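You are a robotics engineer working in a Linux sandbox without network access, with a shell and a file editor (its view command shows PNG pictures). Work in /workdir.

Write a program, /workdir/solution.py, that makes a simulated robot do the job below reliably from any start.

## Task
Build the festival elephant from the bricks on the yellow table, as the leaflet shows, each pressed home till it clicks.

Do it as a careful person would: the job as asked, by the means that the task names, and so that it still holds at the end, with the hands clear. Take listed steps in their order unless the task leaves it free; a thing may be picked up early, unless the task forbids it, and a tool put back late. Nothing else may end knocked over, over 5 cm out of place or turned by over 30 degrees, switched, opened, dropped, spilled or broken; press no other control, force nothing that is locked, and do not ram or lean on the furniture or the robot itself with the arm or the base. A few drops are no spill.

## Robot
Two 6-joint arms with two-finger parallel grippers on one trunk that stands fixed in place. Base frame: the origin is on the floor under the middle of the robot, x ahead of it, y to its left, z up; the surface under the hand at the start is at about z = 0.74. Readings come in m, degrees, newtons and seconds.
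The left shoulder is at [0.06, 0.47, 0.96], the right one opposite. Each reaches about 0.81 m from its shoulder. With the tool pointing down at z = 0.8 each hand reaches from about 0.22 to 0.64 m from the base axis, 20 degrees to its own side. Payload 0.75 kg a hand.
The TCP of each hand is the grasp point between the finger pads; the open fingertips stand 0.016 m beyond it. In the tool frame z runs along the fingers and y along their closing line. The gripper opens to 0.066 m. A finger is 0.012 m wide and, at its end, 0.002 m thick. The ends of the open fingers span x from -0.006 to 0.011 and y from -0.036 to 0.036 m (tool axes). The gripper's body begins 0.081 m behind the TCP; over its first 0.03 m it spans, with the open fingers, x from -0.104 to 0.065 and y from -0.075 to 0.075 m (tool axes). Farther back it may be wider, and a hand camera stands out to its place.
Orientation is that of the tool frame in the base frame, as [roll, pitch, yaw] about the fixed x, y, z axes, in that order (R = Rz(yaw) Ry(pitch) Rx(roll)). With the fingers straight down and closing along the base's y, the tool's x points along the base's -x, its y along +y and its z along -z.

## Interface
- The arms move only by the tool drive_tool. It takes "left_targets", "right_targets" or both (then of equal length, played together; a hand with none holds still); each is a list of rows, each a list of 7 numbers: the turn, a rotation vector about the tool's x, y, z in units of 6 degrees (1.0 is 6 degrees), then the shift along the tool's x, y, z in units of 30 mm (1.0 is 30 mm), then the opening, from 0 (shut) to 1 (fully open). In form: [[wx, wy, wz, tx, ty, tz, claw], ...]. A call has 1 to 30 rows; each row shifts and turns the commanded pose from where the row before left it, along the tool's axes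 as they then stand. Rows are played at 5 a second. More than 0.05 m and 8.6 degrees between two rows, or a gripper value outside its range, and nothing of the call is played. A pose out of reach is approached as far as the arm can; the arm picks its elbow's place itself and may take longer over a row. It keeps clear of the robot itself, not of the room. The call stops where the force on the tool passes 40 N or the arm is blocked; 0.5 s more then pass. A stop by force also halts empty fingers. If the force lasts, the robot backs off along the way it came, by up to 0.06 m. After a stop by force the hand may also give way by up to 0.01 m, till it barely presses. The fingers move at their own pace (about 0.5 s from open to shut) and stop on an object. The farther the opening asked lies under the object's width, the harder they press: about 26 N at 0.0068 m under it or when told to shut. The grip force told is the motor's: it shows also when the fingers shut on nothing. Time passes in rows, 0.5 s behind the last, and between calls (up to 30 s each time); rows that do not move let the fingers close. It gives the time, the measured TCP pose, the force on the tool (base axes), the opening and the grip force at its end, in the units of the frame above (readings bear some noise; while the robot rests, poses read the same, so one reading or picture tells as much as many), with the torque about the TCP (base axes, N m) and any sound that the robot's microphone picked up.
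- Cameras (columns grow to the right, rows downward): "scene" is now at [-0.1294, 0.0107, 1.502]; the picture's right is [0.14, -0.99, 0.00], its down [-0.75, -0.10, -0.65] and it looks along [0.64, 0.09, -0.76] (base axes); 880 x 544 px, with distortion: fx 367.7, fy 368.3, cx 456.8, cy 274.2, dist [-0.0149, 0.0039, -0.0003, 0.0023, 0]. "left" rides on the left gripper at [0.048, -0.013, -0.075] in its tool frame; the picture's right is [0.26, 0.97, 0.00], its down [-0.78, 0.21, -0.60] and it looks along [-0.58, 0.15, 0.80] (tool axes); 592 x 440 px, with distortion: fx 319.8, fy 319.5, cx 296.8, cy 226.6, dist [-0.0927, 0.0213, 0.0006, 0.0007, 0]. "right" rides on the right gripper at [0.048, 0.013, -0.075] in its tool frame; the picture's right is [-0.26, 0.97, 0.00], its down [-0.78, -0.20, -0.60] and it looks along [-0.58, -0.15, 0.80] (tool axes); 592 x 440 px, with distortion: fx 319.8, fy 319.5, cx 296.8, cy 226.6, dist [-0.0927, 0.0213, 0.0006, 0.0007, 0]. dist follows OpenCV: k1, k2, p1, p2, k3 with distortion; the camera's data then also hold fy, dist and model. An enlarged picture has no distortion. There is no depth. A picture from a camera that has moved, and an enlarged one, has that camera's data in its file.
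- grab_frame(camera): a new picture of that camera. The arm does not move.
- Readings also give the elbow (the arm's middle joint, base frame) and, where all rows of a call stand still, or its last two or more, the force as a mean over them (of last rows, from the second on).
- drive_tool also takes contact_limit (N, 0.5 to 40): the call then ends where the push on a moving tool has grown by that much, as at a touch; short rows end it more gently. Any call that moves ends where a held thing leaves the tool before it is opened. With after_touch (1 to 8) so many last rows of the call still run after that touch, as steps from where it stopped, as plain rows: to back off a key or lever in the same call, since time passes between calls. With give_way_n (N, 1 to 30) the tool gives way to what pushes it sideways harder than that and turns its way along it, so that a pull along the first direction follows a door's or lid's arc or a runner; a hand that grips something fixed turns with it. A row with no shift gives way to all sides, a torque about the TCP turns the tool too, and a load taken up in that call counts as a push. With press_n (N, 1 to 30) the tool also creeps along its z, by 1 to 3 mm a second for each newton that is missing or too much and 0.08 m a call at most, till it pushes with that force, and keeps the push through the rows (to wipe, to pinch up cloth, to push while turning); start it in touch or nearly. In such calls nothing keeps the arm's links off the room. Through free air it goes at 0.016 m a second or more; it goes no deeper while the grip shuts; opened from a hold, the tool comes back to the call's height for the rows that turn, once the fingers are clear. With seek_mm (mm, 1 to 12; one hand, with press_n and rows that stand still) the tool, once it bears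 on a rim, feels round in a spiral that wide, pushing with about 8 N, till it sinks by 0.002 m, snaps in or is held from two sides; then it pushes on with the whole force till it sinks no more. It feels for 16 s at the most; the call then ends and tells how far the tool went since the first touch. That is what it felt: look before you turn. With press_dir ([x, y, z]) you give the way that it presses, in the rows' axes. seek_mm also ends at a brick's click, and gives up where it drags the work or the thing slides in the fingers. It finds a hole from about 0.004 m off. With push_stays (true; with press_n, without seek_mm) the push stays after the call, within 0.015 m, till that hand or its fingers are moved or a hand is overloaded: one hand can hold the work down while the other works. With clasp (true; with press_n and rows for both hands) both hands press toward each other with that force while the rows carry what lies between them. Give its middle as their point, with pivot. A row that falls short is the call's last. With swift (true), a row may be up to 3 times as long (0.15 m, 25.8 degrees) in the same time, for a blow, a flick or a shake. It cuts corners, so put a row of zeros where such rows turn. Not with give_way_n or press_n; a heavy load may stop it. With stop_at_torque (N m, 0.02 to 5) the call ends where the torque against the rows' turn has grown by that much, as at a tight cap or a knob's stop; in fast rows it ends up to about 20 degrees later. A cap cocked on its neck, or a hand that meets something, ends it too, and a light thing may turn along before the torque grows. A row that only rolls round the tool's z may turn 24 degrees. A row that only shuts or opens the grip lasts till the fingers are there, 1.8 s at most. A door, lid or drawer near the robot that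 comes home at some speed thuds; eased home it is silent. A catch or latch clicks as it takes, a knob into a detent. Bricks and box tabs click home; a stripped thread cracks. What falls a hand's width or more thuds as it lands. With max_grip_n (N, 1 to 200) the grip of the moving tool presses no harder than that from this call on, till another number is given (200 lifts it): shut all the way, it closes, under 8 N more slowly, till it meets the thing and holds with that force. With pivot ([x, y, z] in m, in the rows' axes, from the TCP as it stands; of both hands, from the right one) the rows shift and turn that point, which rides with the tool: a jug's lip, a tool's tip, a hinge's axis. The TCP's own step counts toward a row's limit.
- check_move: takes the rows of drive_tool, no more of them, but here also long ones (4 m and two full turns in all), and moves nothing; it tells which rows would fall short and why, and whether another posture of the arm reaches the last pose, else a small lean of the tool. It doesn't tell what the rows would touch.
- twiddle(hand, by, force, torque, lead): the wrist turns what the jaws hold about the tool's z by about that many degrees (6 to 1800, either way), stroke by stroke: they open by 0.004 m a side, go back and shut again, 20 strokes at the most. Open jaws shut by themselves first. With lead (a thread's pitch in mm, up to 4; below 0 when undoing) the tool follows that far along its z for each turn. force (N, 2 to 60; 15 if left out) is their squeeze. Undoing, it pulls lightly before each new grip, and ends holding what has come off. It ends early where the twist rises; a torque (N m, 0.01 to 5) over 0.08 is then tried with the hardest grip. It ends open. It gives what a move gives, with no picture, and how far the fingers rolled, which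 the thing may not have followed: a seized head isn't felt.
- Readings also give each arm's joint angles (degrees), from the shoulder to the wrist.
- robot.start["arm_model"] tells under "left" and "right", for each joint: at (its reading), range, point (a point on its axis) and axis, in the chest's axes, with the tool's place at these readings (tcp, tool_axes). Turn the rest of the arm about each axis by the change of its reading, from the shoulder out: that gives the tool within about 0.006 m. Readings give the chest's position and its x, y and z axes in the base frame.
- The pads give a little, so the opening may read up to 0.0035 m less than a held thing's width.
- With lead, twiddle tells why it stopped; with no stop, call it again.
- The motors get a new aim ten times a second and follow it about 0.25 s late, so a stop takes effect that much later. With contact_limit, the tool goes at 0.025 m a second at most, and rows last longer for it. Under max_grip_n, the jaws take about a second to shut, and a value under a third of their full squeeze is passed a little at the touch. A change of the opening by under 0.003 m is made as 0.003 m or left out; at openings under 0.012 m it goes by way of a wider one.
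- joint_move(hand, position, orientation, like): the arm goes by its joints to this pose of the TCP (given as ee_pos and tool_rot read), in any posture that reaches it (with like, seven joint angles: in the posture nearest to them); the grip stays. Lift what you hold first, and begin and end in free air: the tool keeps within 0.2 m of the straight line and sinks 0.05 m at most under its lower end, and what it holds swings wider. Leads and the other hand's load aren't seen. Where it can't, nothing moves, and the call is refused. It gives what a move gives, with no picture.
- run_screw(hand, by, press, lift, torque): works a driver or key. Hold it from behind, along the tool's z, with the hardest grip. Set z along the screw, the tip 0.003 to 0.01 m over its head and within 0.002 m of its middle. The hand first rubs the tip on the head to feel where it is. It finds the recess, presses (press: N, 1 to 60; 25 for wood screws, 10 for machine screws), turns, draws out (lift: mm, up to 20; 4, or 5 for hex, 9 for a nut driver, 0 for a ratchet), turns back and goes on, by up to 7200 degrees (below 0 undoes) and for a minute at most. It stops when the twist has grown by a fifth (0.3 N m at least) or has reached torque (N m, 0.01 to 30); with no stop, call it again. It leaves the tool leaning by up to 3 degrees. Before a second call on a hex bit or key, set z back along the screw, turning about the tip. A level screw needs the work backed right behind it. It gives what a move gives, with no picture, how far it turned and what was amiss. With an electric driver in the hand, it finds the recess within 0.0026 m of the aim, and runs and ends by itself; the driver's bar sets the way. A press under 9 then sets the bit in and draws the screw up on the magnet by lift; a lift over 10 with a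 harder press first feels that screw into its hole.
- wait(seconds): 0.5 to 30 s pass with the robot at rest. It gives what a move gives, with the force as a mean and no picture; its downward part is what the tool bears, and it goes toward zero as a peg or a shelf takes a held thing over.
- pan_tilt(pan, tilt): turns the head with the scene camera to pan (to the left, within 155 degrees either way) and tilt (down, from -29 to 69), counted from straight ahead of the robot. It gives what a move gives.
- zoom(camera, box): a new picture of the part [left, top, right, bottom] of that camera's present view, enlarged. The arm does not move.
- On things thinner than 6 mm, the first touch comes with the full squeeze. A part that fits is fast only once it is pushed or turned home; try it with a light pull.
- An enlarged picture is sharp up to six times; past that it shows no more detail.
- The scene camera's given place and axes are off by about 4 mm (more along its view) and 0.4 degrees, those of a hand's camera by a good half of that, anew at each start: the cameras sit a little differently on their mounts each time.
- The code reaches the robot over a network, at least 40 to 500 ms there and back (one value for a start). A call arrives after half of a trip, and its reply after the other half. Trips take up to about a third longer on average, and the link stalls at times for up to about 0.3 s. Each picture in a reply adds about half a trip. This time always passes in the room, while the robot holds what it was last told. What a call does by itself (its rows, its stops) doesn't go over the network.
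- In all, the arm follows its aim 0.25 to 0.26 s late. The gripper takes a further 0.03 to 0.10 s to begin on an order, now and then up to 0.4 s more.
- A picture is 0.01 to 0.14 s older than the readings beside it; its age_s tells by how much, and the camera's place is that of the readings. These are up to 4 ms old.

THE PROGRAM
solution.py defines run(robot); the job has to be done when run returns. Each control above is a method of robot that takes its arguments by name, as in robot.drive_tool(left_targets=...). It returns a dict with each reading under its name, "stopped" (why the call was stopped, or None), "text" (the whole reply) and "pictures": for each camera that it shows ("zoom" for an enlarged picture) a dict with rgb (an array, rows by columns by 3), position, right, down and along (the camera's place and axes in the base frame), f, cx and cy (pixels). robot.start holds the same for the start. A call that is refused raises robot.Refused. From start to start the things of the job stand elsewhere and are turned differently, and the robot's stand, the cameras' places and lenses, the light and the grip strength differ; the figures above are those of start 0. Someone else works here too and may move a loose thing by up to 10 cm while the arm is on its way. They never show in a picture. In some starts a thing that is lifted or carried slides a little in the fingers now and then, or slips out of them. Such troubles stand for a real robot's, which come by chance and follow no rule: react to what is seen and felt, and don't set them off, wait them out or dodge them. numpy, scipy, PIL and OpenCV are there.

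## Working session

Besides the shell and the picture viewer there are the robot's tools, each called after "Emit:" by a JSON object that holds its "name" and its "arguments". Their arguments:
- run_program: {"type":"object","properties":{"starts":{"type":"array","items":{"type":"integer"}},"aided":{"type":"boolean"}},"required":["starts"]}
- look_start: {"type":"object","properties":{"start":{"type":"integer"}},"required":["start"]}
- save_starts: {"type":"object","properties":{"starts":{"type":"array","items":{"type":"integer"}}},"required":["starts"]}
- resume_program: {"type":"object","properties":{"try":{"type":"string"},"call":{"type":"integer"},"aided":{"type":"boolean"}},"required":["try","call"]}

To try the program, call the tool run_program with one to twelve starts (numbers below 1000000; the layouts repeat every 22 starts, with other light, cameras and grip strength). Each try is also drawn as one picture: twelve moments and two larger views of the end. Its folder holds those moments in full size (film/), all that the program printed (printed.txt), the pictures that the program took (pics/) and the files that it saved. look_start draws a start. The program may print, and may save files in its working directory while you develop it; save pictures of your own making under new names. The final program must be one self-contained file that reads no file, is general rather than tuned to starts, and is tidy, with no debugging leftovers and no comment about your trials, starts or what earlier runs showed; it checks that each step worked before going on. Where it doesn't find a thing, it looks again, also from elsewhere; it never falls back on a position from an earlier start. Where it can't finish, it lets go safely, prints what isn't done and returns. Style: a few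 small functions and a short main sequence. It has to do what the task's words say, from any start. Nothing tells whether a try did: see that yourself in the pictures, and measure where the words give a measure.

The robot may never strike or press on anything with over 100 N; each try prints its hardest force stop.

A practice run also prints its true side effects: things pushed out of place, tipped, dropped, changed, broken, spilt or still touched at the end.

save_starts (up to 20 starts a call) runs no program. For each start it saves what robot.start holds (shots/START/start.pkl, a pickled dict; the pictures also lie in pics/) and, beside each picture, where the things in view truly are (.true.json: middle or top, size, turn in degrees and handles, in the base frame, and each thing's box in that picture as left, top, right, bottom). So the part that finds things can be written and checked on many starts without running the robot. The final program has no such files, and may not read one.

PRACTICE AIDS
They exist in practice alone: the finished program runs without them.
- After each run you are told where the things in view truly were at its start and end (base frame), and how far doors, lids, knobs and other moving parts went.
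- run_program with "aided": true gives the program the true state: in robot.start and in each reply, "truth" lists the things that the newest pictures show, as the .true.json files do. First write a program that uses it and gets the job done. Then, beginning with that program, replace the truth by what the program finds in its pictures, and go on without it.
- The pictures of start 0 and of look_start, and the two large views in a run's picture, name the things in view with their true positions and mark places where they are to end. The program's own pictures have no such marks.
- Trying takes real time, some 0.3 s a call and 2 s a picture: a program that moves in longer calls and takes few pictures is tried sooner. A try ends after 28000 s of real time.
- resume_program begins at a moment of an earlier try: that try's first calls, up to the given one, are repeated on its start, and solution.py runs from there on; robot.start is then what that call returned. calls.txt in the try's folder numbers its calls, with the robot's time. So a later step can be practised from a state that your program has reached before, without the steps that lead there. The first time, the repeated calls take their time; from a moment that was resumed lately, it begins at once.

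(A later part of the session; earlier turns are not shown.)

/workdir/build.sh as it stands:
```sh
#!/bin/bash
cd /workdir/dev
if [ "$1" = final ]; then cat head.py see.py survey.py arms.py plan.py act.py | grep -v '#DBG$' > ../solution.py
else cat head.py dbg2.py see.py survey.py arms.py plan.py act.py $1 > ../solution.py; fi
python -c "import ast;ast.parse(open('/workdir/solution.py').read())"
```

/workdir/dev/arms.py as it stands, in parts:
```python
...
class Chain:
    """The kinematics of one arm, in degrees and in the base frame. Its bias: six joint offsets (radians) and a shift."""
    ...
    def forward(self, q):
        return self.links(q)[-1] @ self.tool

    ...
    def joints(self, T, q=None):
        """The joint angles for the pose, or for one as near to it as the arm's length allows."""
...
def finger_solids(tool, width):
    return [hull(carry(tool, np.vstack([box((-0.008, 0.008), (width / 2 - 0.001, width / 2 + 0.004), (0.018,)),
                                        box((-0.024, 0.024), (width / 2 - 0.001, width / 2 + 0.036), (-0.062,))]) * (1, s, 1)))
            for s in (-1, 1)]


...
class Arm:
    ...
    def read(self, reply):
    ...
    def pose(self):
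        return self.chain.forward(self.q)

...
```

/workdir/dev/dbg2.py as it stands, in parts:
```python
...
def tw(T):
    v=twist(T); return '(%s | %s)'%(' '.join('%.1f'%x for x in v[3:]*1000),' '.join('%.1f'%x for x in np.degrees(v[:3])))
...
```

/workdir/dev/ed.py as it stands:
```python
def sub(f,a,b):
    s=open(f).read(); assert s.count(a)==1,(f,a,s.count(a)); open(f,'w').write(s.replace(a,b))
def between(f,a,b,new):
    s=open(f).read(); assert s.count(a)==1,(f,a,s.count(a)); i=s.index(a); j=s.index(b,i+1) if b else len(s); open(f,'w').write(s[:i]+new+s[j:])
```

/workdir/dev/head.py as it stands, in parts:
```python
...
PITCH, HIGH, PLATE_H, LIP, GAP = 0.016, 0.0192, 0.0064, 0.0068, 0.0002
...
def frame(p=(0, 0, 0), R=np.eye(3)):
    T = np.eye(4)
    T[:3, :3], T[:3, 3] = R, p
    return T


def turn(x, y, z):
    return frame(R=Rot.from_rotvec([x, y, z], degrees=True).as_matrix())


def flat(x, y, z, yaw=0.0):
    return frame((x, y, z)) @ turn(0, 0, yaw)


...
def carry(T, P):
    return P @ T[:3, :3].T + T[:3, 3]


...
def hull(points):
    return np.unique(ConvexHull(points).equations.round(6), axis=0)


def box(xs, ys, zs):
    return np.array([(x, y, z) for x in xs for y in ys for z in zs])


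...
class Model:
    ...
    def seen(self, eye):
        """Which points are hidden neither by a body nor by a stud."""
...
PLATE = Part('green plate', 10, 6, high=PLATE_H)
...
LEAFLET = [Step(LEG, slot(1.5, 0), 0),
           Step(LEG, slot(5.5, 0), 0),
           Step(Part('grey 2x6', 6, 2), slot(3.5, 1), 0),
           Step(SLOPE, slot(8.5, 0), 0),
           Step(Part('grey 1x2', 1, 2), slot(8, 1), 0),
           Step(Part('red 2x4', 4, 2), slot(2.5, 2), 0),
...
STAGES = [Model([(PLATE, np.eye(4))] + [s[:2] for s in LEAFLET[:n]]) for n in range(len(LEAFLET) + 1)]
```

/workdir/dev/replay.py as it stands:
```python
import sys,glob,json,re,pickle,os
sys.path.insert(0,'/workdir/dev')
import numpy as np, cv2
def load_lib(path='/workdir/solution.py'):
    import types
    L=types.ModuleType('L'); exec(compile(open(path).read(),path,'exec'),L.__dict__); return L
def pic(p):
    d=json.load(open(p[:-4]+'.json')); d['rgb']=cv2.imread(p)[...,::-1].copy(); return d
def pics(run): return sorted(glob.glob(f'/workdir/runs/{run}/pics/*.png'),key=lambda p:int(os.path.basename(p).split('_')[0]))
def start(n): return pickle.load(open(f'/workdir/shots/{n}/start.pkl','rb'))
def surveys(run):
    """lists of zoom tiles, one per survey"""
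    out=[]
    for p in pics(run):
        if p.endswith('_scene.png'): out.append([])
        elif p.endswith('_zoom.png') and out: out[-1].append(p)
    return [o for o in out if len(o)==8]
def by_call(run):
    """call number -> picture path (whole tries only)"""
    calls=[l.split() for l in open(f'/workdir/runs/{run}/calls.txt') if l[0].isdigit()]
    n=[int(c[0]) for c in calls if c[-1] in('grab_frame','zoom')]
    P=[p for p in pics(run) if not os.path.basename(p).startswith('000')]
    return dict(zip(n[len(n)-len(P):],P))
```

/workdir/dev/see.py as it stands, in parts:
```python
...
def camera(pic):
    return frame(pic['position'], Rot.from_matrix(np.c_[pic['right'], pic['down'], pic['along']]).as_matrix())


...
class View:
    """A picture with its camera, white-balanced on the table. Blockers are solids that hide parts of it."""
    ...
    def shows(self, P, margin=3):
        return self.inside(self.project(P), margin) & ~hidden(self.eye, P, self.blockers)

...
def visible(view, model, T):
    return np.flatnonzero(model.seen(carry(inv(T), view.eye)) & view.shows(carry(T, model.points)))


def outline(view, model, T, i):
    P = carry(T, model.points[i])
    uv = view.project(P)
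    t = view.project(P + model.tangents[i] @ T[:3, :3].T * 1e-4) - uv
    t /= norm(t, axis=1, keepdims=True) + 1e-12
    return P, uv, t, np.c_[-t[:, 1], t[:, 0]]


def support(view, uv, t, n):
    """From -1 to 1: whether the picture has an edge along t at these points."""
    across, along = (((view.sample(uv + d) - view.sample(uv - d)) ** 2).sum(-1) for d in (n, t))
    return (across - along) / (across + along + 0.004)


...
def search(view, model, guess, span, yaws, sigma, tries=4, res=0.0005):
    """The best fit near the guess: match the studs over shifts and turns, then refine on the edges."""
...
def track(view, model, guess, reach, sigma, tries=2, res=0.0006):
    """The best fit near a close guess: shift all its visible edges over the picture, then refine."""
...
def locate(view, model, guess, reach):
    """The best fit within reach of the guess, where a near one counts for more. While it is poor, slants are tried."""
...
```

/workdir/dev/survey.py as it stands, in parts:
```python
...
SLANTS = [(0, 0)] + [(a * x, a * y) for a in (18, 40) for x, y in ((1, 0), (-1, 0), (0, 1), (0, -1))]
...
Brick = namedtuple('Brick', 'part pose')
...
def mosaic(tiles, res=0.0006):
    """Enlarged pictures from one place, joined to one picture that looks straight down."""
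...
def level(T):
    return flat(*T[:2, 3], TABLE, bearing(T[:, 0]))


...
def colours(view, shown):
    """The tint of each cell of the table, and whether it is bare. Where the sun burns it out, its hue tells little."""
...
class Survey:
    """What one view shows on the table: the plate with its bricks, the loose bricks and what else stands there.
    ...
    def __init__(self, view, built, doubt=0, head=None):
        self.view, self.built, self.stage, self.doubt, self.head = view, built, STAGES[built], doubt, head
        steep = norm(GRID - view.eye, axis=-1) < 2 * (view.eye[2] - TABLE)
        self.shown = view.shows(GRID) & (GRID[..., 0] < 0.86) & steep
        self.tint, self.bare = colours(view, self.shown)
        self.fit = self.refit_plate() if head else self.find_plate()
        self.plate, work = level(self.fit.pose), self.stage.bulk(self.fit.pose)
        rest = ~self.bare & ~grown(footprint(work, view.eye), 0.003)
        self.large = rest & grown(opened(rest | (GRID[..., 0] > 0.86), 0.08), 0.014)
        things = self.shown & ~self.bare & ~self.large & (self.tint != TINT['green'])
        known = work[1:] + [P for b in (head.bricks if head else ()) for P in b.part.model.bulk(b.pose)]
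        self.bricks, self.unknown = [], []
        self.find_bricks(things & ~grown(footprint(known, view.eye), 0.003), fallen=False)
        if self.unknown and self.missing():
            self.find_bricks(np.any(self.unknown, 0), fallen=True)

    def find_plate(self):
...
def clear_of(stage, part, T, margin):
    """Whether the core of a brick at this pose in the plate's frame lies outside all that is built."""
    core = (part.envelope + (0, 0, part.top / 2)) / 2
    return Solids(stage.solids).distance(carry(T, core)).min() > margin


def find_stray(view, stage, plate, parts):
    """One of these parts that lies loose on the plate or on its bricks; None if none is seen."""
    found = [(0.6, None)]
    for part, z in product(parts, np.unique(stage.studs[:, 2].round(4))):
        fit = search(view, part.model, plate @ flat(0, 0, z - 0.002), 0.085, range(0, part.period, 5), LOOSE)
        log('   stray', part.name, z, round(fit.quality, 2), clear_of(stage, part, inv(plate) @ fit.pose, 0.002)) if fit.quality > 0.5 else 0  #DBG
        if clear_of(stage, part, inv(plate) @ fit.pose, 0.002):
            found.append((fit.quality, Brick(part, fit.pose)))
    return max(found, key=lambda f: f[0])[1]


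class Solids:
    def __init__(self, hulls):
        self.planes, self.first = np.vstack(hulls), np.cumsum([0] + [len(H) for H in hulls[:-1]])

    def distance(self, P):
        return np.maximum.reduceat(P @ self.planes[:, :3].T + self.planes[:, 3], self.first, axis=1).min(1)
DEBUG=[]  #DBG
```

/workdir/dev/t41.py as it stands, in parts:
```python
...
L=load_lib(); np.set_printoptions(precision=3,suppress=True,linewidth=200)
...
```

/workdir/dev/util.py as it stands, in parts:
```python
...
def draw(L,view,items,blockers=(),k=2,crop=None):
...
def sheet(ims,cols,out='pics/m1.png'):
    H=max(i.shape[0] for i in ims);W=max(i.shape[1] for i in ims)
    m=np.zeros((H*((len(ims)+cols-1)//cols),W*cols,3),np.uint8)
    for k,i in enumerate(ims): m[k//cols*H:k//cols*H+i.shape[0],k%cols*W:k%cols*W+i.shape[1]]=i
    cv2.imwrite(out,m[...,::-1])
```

View /workdir/pics/m1.png

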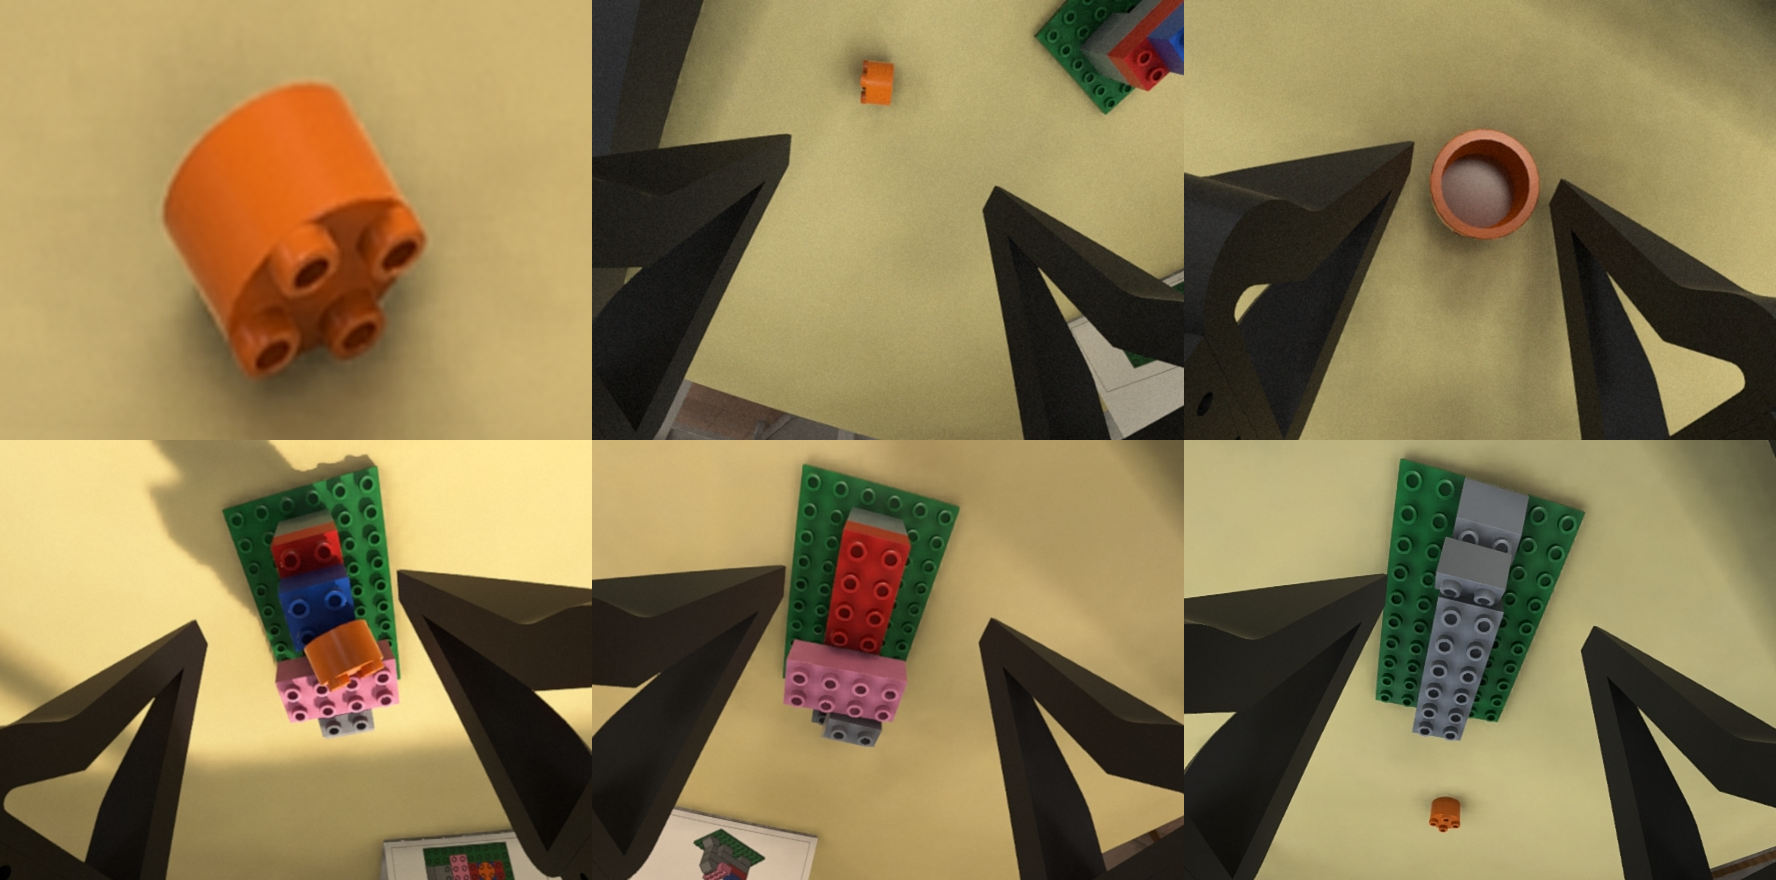

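```bash
cd /workdir && cat > dev/t57.py <<'E'
from replay import *
from util import sheet
import time
from t41 import draw,L
L.log=lambda *a:0
def handview(run,S,k,hand):
    b=by_call(run); p=pic(b[k])
    mount=L.inv(L.Chain(S,hand).forward(L.Chain(S,hand).joints(L.frame(S[hand+'_ee_pos'],L.Rot.from_euler('xyz',S[hand+'_tool_rot'],degrees=True).as_matrix()),np.array(S[hand+'_joint angles'])[L.JOINTS])))@L.camera(S['pictures'][hand])
    told=L.camera(p)@L.inv(mount); m=L.Chain(S,hand); q=m.joints(told)
    log=open(f'/workdir/runs/{run}/log.txt').read().splitlines(); cur=None
    c=L.Chain(S,hand)
    for l in log:
        n=int(l[1:].split()[0])
        if n>k: break
        mm=re.search(r'(PUT|RELAY|PLATE|TUG).* (left|right) ',l)
        if mm: cur=mm.group(2)
        if ' bias ' in l and cur==hand and 'green plate' not in prev:
            v=[float(x) for x in re.findall(r'-?\d+\.\d*',l.split('bias')[1])]; c.bias=np.r_[np.radians(v[:6]),np.array(v[6:])/1000]
        prev=l
    T=c.forward(q)
    return L.View(p,L.finger_solids(T,0.066),T@L.inv(told))
def headsurvey(run,k,built,doubt=0):
    b=by_call(run); ks=[j for j in sorted(b) if j<=k and b[j].endswith('zoom.png')][-8:]
    return L.Survey(L.mosaic([pic(b[j]) for j in ks]),built,doubt)
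if __name__=='__main__':
    run='040_start93'; S=start(93); ims=[]
    for k in (750,782,827,852,884):
        H=headsurvey(run,k,8); v=handview(run,S,k,'left'); t0=time.time(); del L.DEBUG[:]
        s=L.Survey(v,8,head=H); print(k,round(s.fit.quality,2),[(b.part.name,b.pose[:3,3]) for b in s.bricks],round(time.time()-t0),L.DEBUG[-3:])
        ims.append(v.rgb)
        for b in s.bricks: ims.append(draw(v,b.part.model,b.pose,3,220))
    sheet(ims,4,'../pics/m1.png')
E
cd dev && python t57.py
```

```text
Still running in the background as job /tmp/bash_jobs.1000/09743c91aee6 (pid 4705).
```

View /workdir/pics/m1.png

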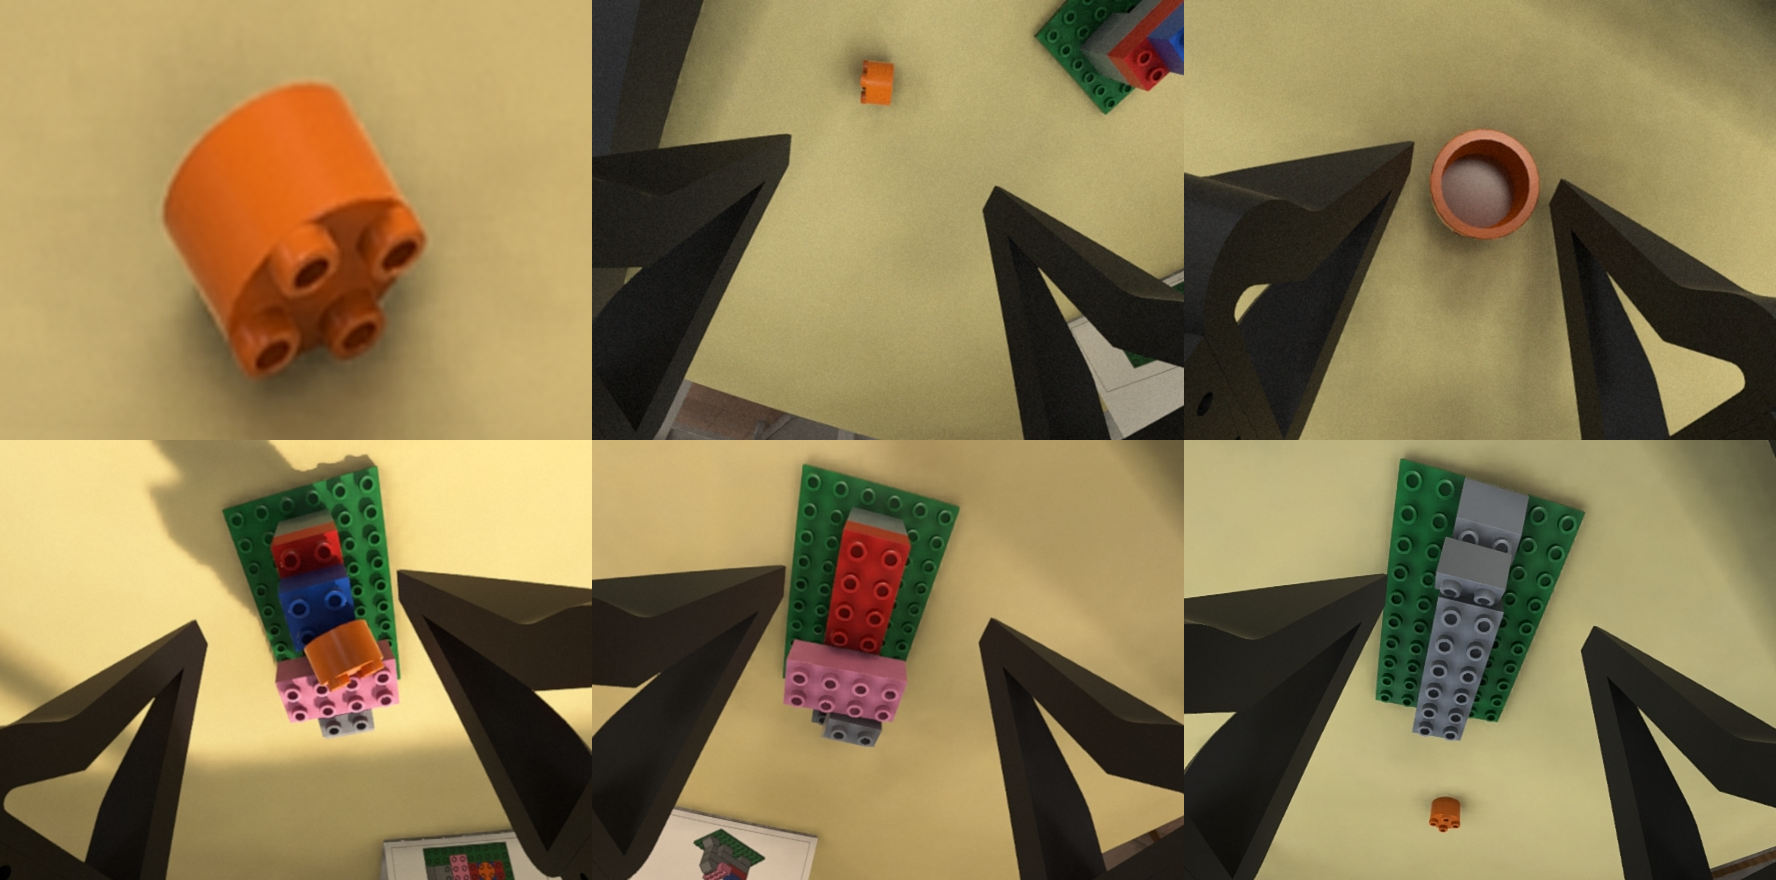

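```bash
cat /tmp/bash_jobs.1000/09743c91aee6/stdout; top -bn1 | head -12
```

```text
top - 08:29:05 up  2:25,  0 users,  load average: 1.38, 1.09, 0.97
Tasks: 84 total, 2 running, 82 sleep, 0 d-sleep, 0 stopped, 0 zombie
%Cpu(s): 57.5 us,  2.5 sy,  0.0 ni, 40.0 id,  0.0 wa,  0.0 hi,  0.0 si,  0.0 st 
MiB Mem :   3984.7 total,   2924.1 free,    605.2 used,    700.1 buff/cache     
MiB Swap:      0.0 total,      0.0 free,      0.0 used.   3379.6 avail Mem 

  PID USER      PR  NI    VIRT    RES    SHR S  %CPU  %MEM     TIME+ COMMAND
 4708 agent     20   0  755844 303452  54172 R 108.6   7.4  11:06.59 python3.13
 1484 root      20   0   20544  14892   5556 S   9.9   0.4   1:04.94 python3.13
    1 root      10 -10   65912  13548   9960 S   0.0   0.3   1:07.22 process_a+
    2 root      20   0       0      0      0 S   0.0   0.0   0:00.00 kthreadd
    3 root      20   0       0      0      0 S   0.0   0.0   0:00.00 pool_work+
```

```bash
cat /tmp/bash_jobs.1000/09743c91aee6/stdout | cut -c1-400
```

```text
750 0.64 [('tumbled grey slope', array([0.356, 0.125, 0.769]))] 87 [('tumbled grey slope', [-1, 0, 0], np.float64(0.74), np.float64(1.0), np.float64(2.08), array([0.356, 0.125, 0.769])), ('tumbled grey slope', [0, -1, 0], np.float64(0.79), np.float64(1.0), np.float64(2.05), array([0.356, 0.125, 0.768]))]
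782 0.69 [] 207 []
827 0.65 [('tumbled grey slope', array([0.367, 0.131, 0.759]))] 82 [('tumbled grey slope', [-1, 0, -1], np.float64(0.73), np.float64(1.0), np.float64(2.08), array([0.36 , 0.115, 0.761])), ('tumbled grey slope', [-1, 0, 0], np.float64(0.73), np.float64(1.0), np.float64(2.08), array([0.353, 0.123, 0.768])), ('tumbled grey slope', [0, -1, 0], np.float64(0.74), np.float64(1.0), np.float64(2.05), array
852 0.61 [('tumbled grey slope', array([0.379, 0.191, 0.745]))] 80 [('tumbled grey slope', [0, 1, 0], np.float64(0.67), np.float64(1.0), np.float64(2.11), array([0.373, 0.192, 0.757])), ('tumbled grey slope', [0, -1, 0], np.float64(0.65), np.float64(1.0), np.float64(2.28), array([0.379, 0.191, 0.745])), ('tumbled grey slope', [0, 1, 0], np.float64(0.64), np.float64(1.0), np.float64(2.18), array([0
884 0.65 [] 196 []
```

View /workdir/pics/m1.png

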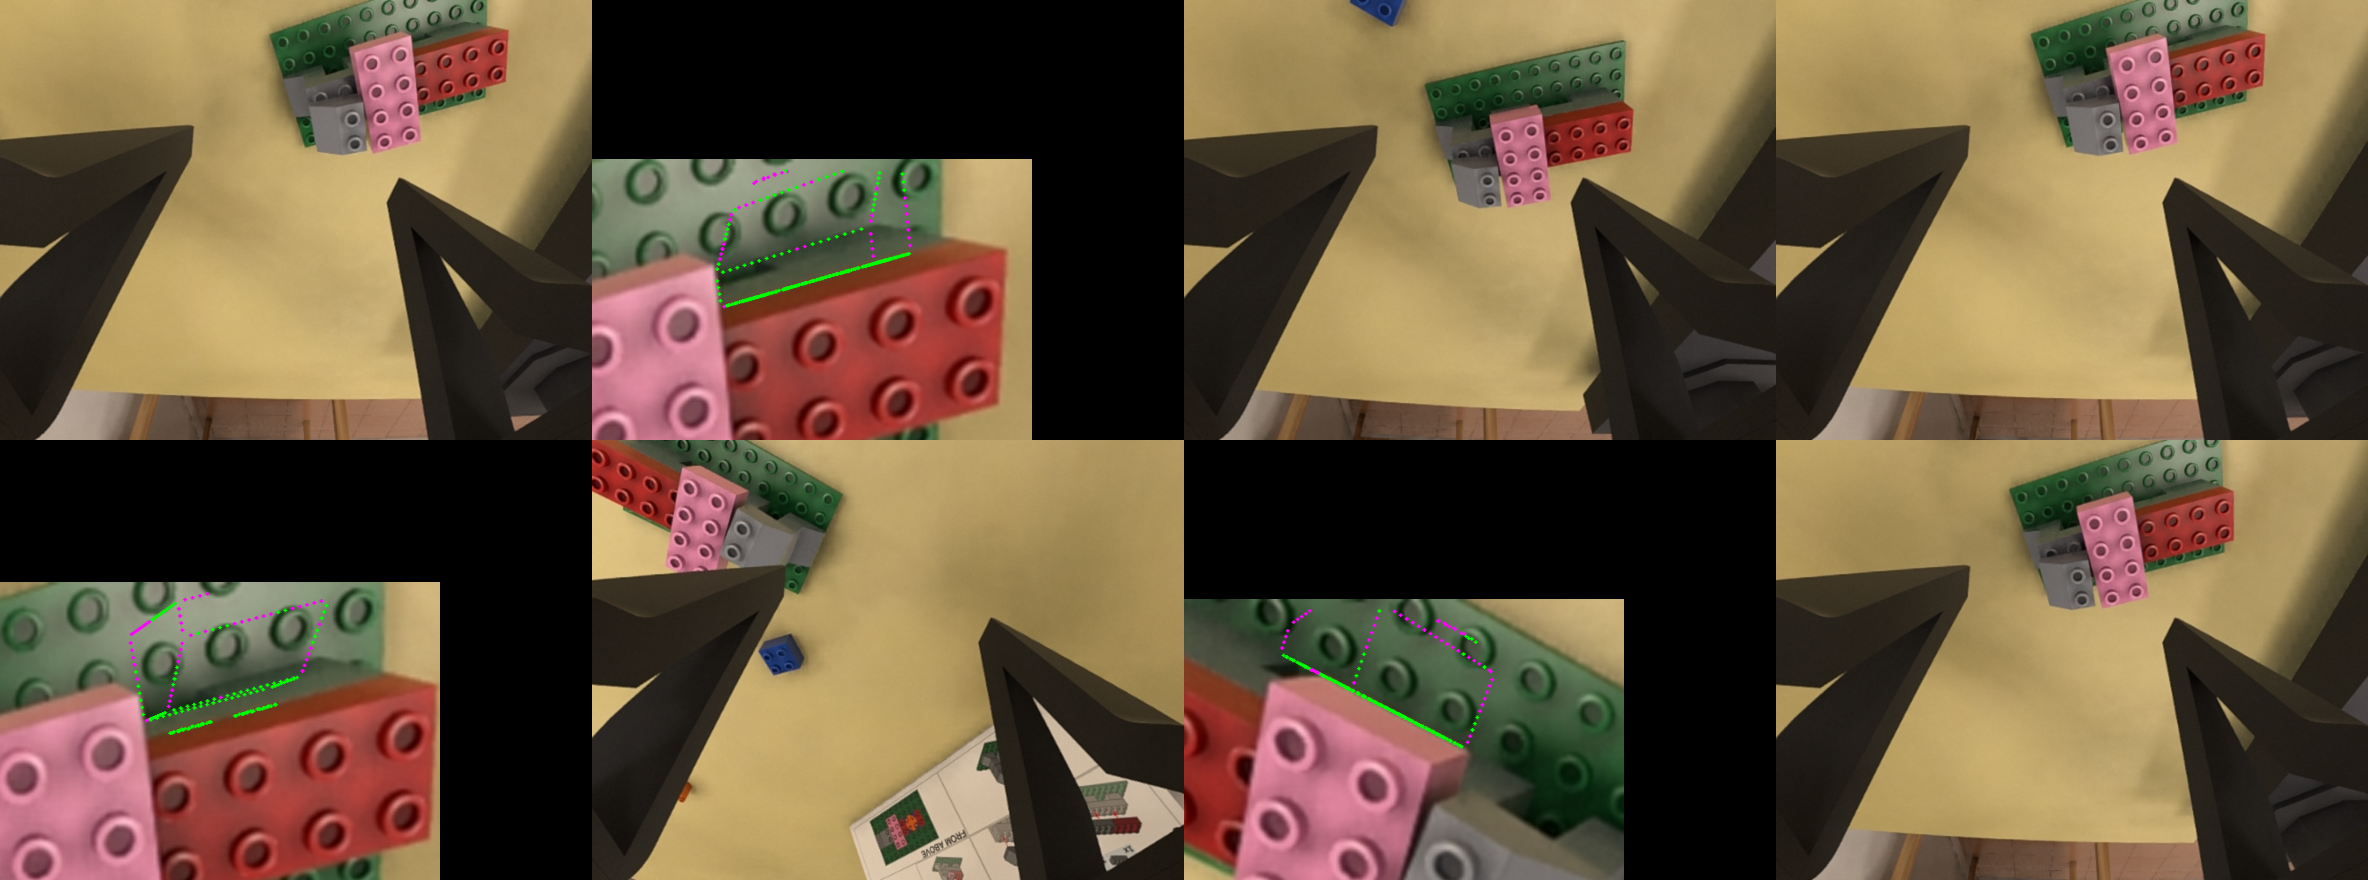

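```bash
cd /workdir && cat > dev/t58.py <<'E'
from t57 import *
def stud_scores(view,stage,T):
    i=L.visible(view,stage,T); i=i[stage.ring[i]&(stage.owner[i]==0)]
    P,uv,t,n=L.outline(view,stage,T,i); s=L.support(view,uv[None],t,n)[0]
    stud=(i-len(L.PLATE.lines))//24
    return np.bincount(stud,s,60)/(np.bincount(stud,minlength=60)+3)
run='040_start93'; S=start(93)
np.set_printoptions(precision=1)
for k in (750,852):
    H=headsurvey(run,k,8); v=handview(run,S,k,'left')
    fit=L.locate(v,H.stage,H.plate,0.025); print(fit.quality)
    print((stud_scores(v,H.stage,fit.pose).reshape(10,6).T*10).round().astype(int))
print((stud_scores(H.view,H.stage,H.fit.pose).reshape(10,6).T*10).round().astype(int))
H=headsurvey(run,302,3); print(H.bricks[-1].part.name,L.tw(L.inv(H.plate)@H.bricks[-1].pose))
print((stud_scores(H.view,H.stage,H.fit.pose).reshape(10,6).T*10).round().astype(int))
E
cd dev && time python t58.py
```

```text
0.6431158383095659
[[ 0  0  0  5  6  5  3  5  6  6]
 [ 5  4  5  5  3  1  2  8  8  6]
 [ 1  0  0  1  0  0  0  0  0  0]
 [ 0  0  0  0  0  0  0  0  0  0]
 [ 0  0  0  0  0  0  0  0  0  5]
 [ 6  5  5  5  0  0 -1  0  0  5]]
0.6125793922407048
[[4 4 4 0 0 0 3 0 0 5]
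 [0 0 0 0 0 0 0 0 2 4]
 [0 0 0 0 0 0 0 0 0 0]
 [0 0 0 0 0 0 0 3 0 0]
 [0 0 4 5 4 5 5 7 7 5]
 [0 0 0 0 4 5 4 5 5 6]]
[[8 8 8 7 7 8 7 7 5 5]
 [8 8 8 7 7 8 7 5 0 0]
 [8 0 0 0 0 0 0 0 0 0]
 [8 0 0 0 0 0 0 0 0 0]
 [8 8 7 7 8 7 8 4 0 0]
 [8 8 8 8 8 8 8 7 8 7]]
grey slope (42.9 34.6 14.6 | -15.3 0.6 -30.6)
[[ 8  8  8  8  8  8  8  8  8  7]
 [ 8  8  7  7  7  7  7  7  7  7]
 [ 8  0  0  0  0  0  0  0  3  7]
 [ 8  0  0  0  0  0  0  0  4  7]
 [ 8  8  8  8  7  6  8  1 -1  7]
 [ 8  8  8  8  8  8  7  0 -1  5]]
real	2m27.232s
user	2m33.921s
sys	0m7.158s
```

```bash
cd /workdir/dev && python - <<'E'
from ed import *
between('survey.py','def find_stray(','class Solids:','''def open_studs(view, stage, plate):
    """The squares round those studs of the plate that show plainly, so that nothing lies on them."""
    i = visible(view, stage, plate)
    i = i[stage.ring[i] & (stage.owner[i] == 0)]
    if not len(i):
        return []
    _, uv, t, n = outline(view, stage, plate, i)
    stud = norm(stage.points[i, None] - PLATE.studs, axis=2).argmin(1)
    plain = np.bincount(stud, support(view, uv[None], t, n)[0]) > 0.35 * (np.bincount(stud) + 3)
    return [carry(plate, P + box((-0.008, 0.008), (-0.008, 0.008), (0,))) for P in PLATE.studs[np.flatnonzero(plain)]]


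def find_stray(view, stage, plate, parts):
    """One of these parts that lies loose on the plate or on its bricks, level or aslant; None if none is seen."""
    view.blockers += [hull(carry(plate @ T, part.corners)) for part, T in stage.placed[1:]]
    tops = [(flat(0, 0, z + HIGH), 0.085) for z in np.unique(stage.studs[:, 2].round(4))]
    for x, slant in product(np.arange(-2, 3) * 0.03, SLANTS[1:]):
        z = stage.studs[abs(stage.studs[:, 0] - x) < PITCH, 2].max()
        tops.append((flat(x, 0, z + HIGH) @ turn(*slant, 0), 0.028))
    found = [(0.62, None)]
    for part, (top, span) in product(parts, tops):
        fit = search(view, part.model, plate @ top @ flat(0, 0, -part.top), span, range(0, part.period, 5), ASLANT, 3)
        if fit.quality > 0.45:
            fit = track(view, part.model, fit.pose, 0.003, ASLANT)
        log('   stray', part.name, tw(top), round(fit.quality, 2), clear_of(stage, part, inv(plate) @ fit.pose, 0.002), tw(inv(plate) @ fit.pose)) if fit.quality > 0.55 else 0  #DBG
        if clear_of(stage, part, inv(plate) @ fit.pose, 0.002):
            found.append((fit.quality, Brick(part, fit.pose)))
    return max(found, key=lambda f: f[0])[1]


''')
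sub('survey.py','''        known = work[1:] + [P for b''','''        known = work[1:] + open_studs(view, self.stage, self.fit.pose)
        known += [P for b''')
sub('see.py','NEAR = ','ASLANT = np.array([0.3, 0.3, 1, 0.1, 0.1, 0.02])\nNEAR = ')
E
../build.sh; cat > t59.py <<'E'
from t57 import *
L.log=lambda *a:print('      ',*a) if a[4] else 0
cases=[('040_start88',88,4,'left',[476]),('040_start101',101,10,'right',[887]),('040_start93',93,8,'left',[687,750,852])]
ims=[]
for run,st,built,hand,ks in cases:
    S=start(st); b=by_call(run)
    for k in ks:
        zs=[j for j in sorted(b) if j<=k and b[j].endswith('zoom.png')][-8:]
        H=L.Survey.__new__(L.Survey); H.view=L.mosaic([pic(b[j]) for j in zs]); H.built=built; H.stage=L.STAGES[built]; H.tint,_=L.colours(H.view,H.view.shows(L.GRID))
        v=handview(run,S,k,hand); fit=L.locate(v,H.stage,L.level(H.find_plate().pose),0.03); t0=time.time()
        s=L.find_stray(v,H.stage,fit.pose,[L.LEAFLET[built].part])
        print(run,k,round(fit.quality,2),s and L.tw(L.inv(fit.pose)@s.pose),round(time.time()-t0),flush=True)
        if s: ims.append(draw(v,s.part.model,s.pose,3,220))
sheet(ims,5,'../pics/m1.png')
E
time python t59.py
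```

```text
040_start88 476 0.73 None 3
040_start101 887 0.69 None 4
          stray grey slope (30.0 0.0 106.7 | 0.0 -18.0 0.0) 0.61 True (52.4 8.7 68.2 | -1.2 -4.3 -6.1)
          stray grey slope (60.0 0.0 87.5 | 18.0 0.0 0.0) 0.71 True (53.9 13.5 64.9 | 6.6 -0.7 2.4)
          stray grey slope (60.0 0.0 87.5 | 0.0 18.0 0.0) 0.58 True (46.4 9.7 66.1 | 0.3 9.2 -5.3)
040_start93 687 0.81 (53.9 13.5 64.9 | 6.6 -0.7 2.4) 5
          stray grey slope (0.0 0.0 68.3 | 0.0 0.0 0.0) 0.71 True (50.2 9.5 67.1 | -0.0 -1.0 -5.7)
          stray grey slope (0.0 0.0 87.5 | 0.0 0.0 0.0) 0.71 True (50.1 9.5 67.1 | -0.0 -0.8 -5.6)
          stray grey slope (0.0 0.0 106.7 | 0.0 0.0 0.0) 0.71 True (50.1 9.5 67.2 | -0.0 -0.8 -5.6)
          stray grey slope (30.0 0.0 106.7 | 18.0 0.0 0.0) 0.57 True (50.8 14.6 71.9 | 18.0 -0.8 -6.8)
          stray grey slope (60.0 0.0 87.5 | 18.0 0.0 0.0) 0.71 True (50.1 9.6 67.1 | 0.0 -0.9 -5.6)
          stray grey slope (60.0 0.0 87.5 | -18.0 0.0 0.0) 0.71 True (50.1 9.6 66.9 | -0.2 -0.9 -5.5)
          stray grey slope (60.0 0.0 87.5 | 0.0 18.0 0.0) 0.55 True (43.5 6.9 70.4 | -2.8 15.3 -4.4)
040_start93 750 0.64 (50.1 9.5 67.2 | -0.0 -0.8 -5.6) 7
          stray grey slope (0.0 0.0 87.5 | 0.0 0.0 0.0) 0.7 True (50.3 9.5 68.8 | -0.1 -0.5 -5.2)
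          stray grey slope (0.0 0.0 106.7 | 0.0 0.0 0.0) 0.7 True (50.4 9.5 68.9 | -0.1 -0.6 -5.2)
          stray grey slope (30.0 0.0 106.7 | -18.0 0.0 0.0) 0.56 True (52.2 5.5 75.2 | -19.4 -0.8 1.1)
          stray grey slope (30.0 0.0 106.7 | 0.0 18.0 0.0) 0.59 True (40.9 9.1 67.1 | -1.3 21.1 -5.6)
          stray grey slope (60.0 0.0 87.5 | 18.0 0.0 0.0) 0.7 True (50.4 9.6 68.9 | -0.0 -0.6 -5.2)
          stray grey slope (60.0 0.0 87.5 | -18.0 0.0 0.0) 0.7 True (50.4 9.5 68.9 | -0.1 -0.6 -5.2)
          stray grey slope (60.0 0.0 87.5 | 0.0 18.0 0.0) 0.59 True (41.0 9.4 67.7 | -1.2 21.3 -5.8)
          stray grey slope (60.0 0.0 87.5 | 0.0 -18.0 0.0) 0.63 True (55.2 10.2 72.3 | -0.9 -11.3 -2.3)
040_start93 852 0.61 (50.3 9.5 68.8 | -0.1 -0.5 -5.2) 7
real	0m55.373s
user	0m56.404s
sys	0m0.496s
```

View /workdir/pics/m1.png

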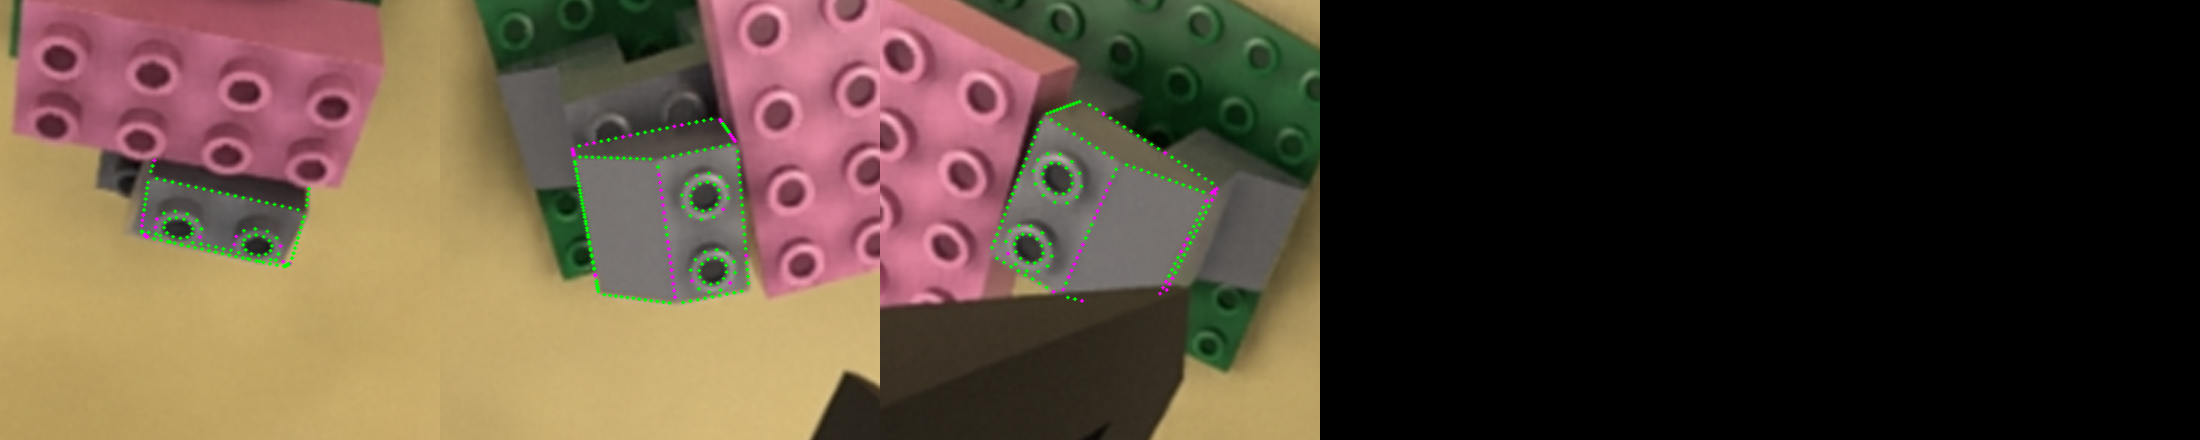

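```bash
cd /workdir/dev && grep SWEEP ../runs/040_start88/log.txt | head -14 | cut -c1-60 | tr '\n' ';'; echo; grep SWEEP ../runs/040_start101/log.txt | head -12 | cut -c1-60| tr '\n' ';'
```

```text
[480 587s] SWEEP left [0.214 0.054] [];[483 592s] SWEEP right [ 0.222 -0.079] [];[486 595s] SWEEP left [0.236 0.308] [];[489 599s] SWEEP right [ 0.212 -0.323] [];[492 723s] SWEEP left [0.412 0.196] [];[495 840s] SWEEP left [0.277 0.045] [];[498 876s] SWEEP right [ 0.298 -0.03 ] [];[501 882s] SWEEP left [0.284 0.278] [];[504 886s] SWEEP right [ 0.276 -0.217] [];[521 906s] SWEEP left [0.233 0.053] [];[524 910s] SWEEP right [ 0.2   -0.071] [];[527 914s] SWEEP left [0.226 0.312] [];[530 918s] SWEEP right [ 0.238 -0.36 ] [];[533 1022s] SWEEP left [0.382 0.182] [];
[891 1219s] SWEEP right [ 0.353 -0.367] [];[894 1222s] SWEEP right [ 0.491 -0.13 ] [];[897 1225s] SWEEP right [ 0.493 -0.151] [];[900 1228s] SWEEP left [0.226 0.076] [];[903 1231s] SWEEP right [ 0.211 -0.052] [];[906 1235s] SWEEP left [0.227 0.331] [];[909 1239s] SWEEP right [ 0.23  -0.336] [];[912 1259s] SWEEP right [ 0.444 -0.155] [];[915 1265s] SWEEP left [0.282 0.005] [];[918 1269s] SWEEP right [ 0.276 -0.032] [];[921 1272s] SWEEP left [0.281 0.249] [];[924 1276s] SWEEP right [ 0.272 -0.242] [];
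```

```bash
cd /workdir/dev && sed -i "s/^cases=.*/cases=[('040_start88',88,4,'left',[492,533]),('040_start101',101,10,'right',[897,912])]/; s/        if s: ims.append(draw(v,s.part.model,s.pose,3,220))/        ims.append(draw(v,s.part.model,s.pose,3,220) if s else v.rgb)/" t59.py && python t59.py
```

```text
          stray grey 1x2 (0.0 0.0 68.3 | -18.0 0.0 0.0) 0.55 True (3.5 12.5 58.1 | -6.7 23.8 86.9)
          stray grey 1x2 (30.0 0.0 68.3 | -18.0 0.0 0.0) 0.56 True (4.6 11.4 54.8 | -6.8 23.6 86.9)
          stray grey 1x2 (60.0 0.0 49.1 | 0.0 -40.0 0.0) 0.62 True (49.7 2.7 27.5 | -2.3 -38.8 0.7)
040_start88 492 0.7 (49.7 2.7 27.5 | -2.3 -38.8 0.7) 5
          stray grey 1x2 (30.0 0.0 68.3 | 0.0 -40.0 0.0) 0.58 True (50.8 4.7 30.8 | 0.3 -42.7 1.0)
          stray grey 1x2 (60.0 0.0 49.1 | 0.0 -40.0 0.0) 0.62 True (49.3 3.2 28.8 | 57.5 -3.9 -169.7)
040_start88 533 0.7 (49.3 3.2 28.8 | 57.5 -3.9 -169.7) 4
040_start101 897 0.74 None 4
          stray orange round (0.0 0.0 106.7 | 0.0 40.0 0.0) 0.72 True (-21.6 5.0 86.0 | 26.2 50.2 82.0)
          stray orange round (30.0 0.0 106.7 | 0.0 40.0 0.0) 0.61 True (-17.4 11.9 94.9 | 34.0 44.6 79.1)
040_start101 912 0.62 (-21.6 5.0 86.0 | 26.2 50.2 82.0) 5
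```

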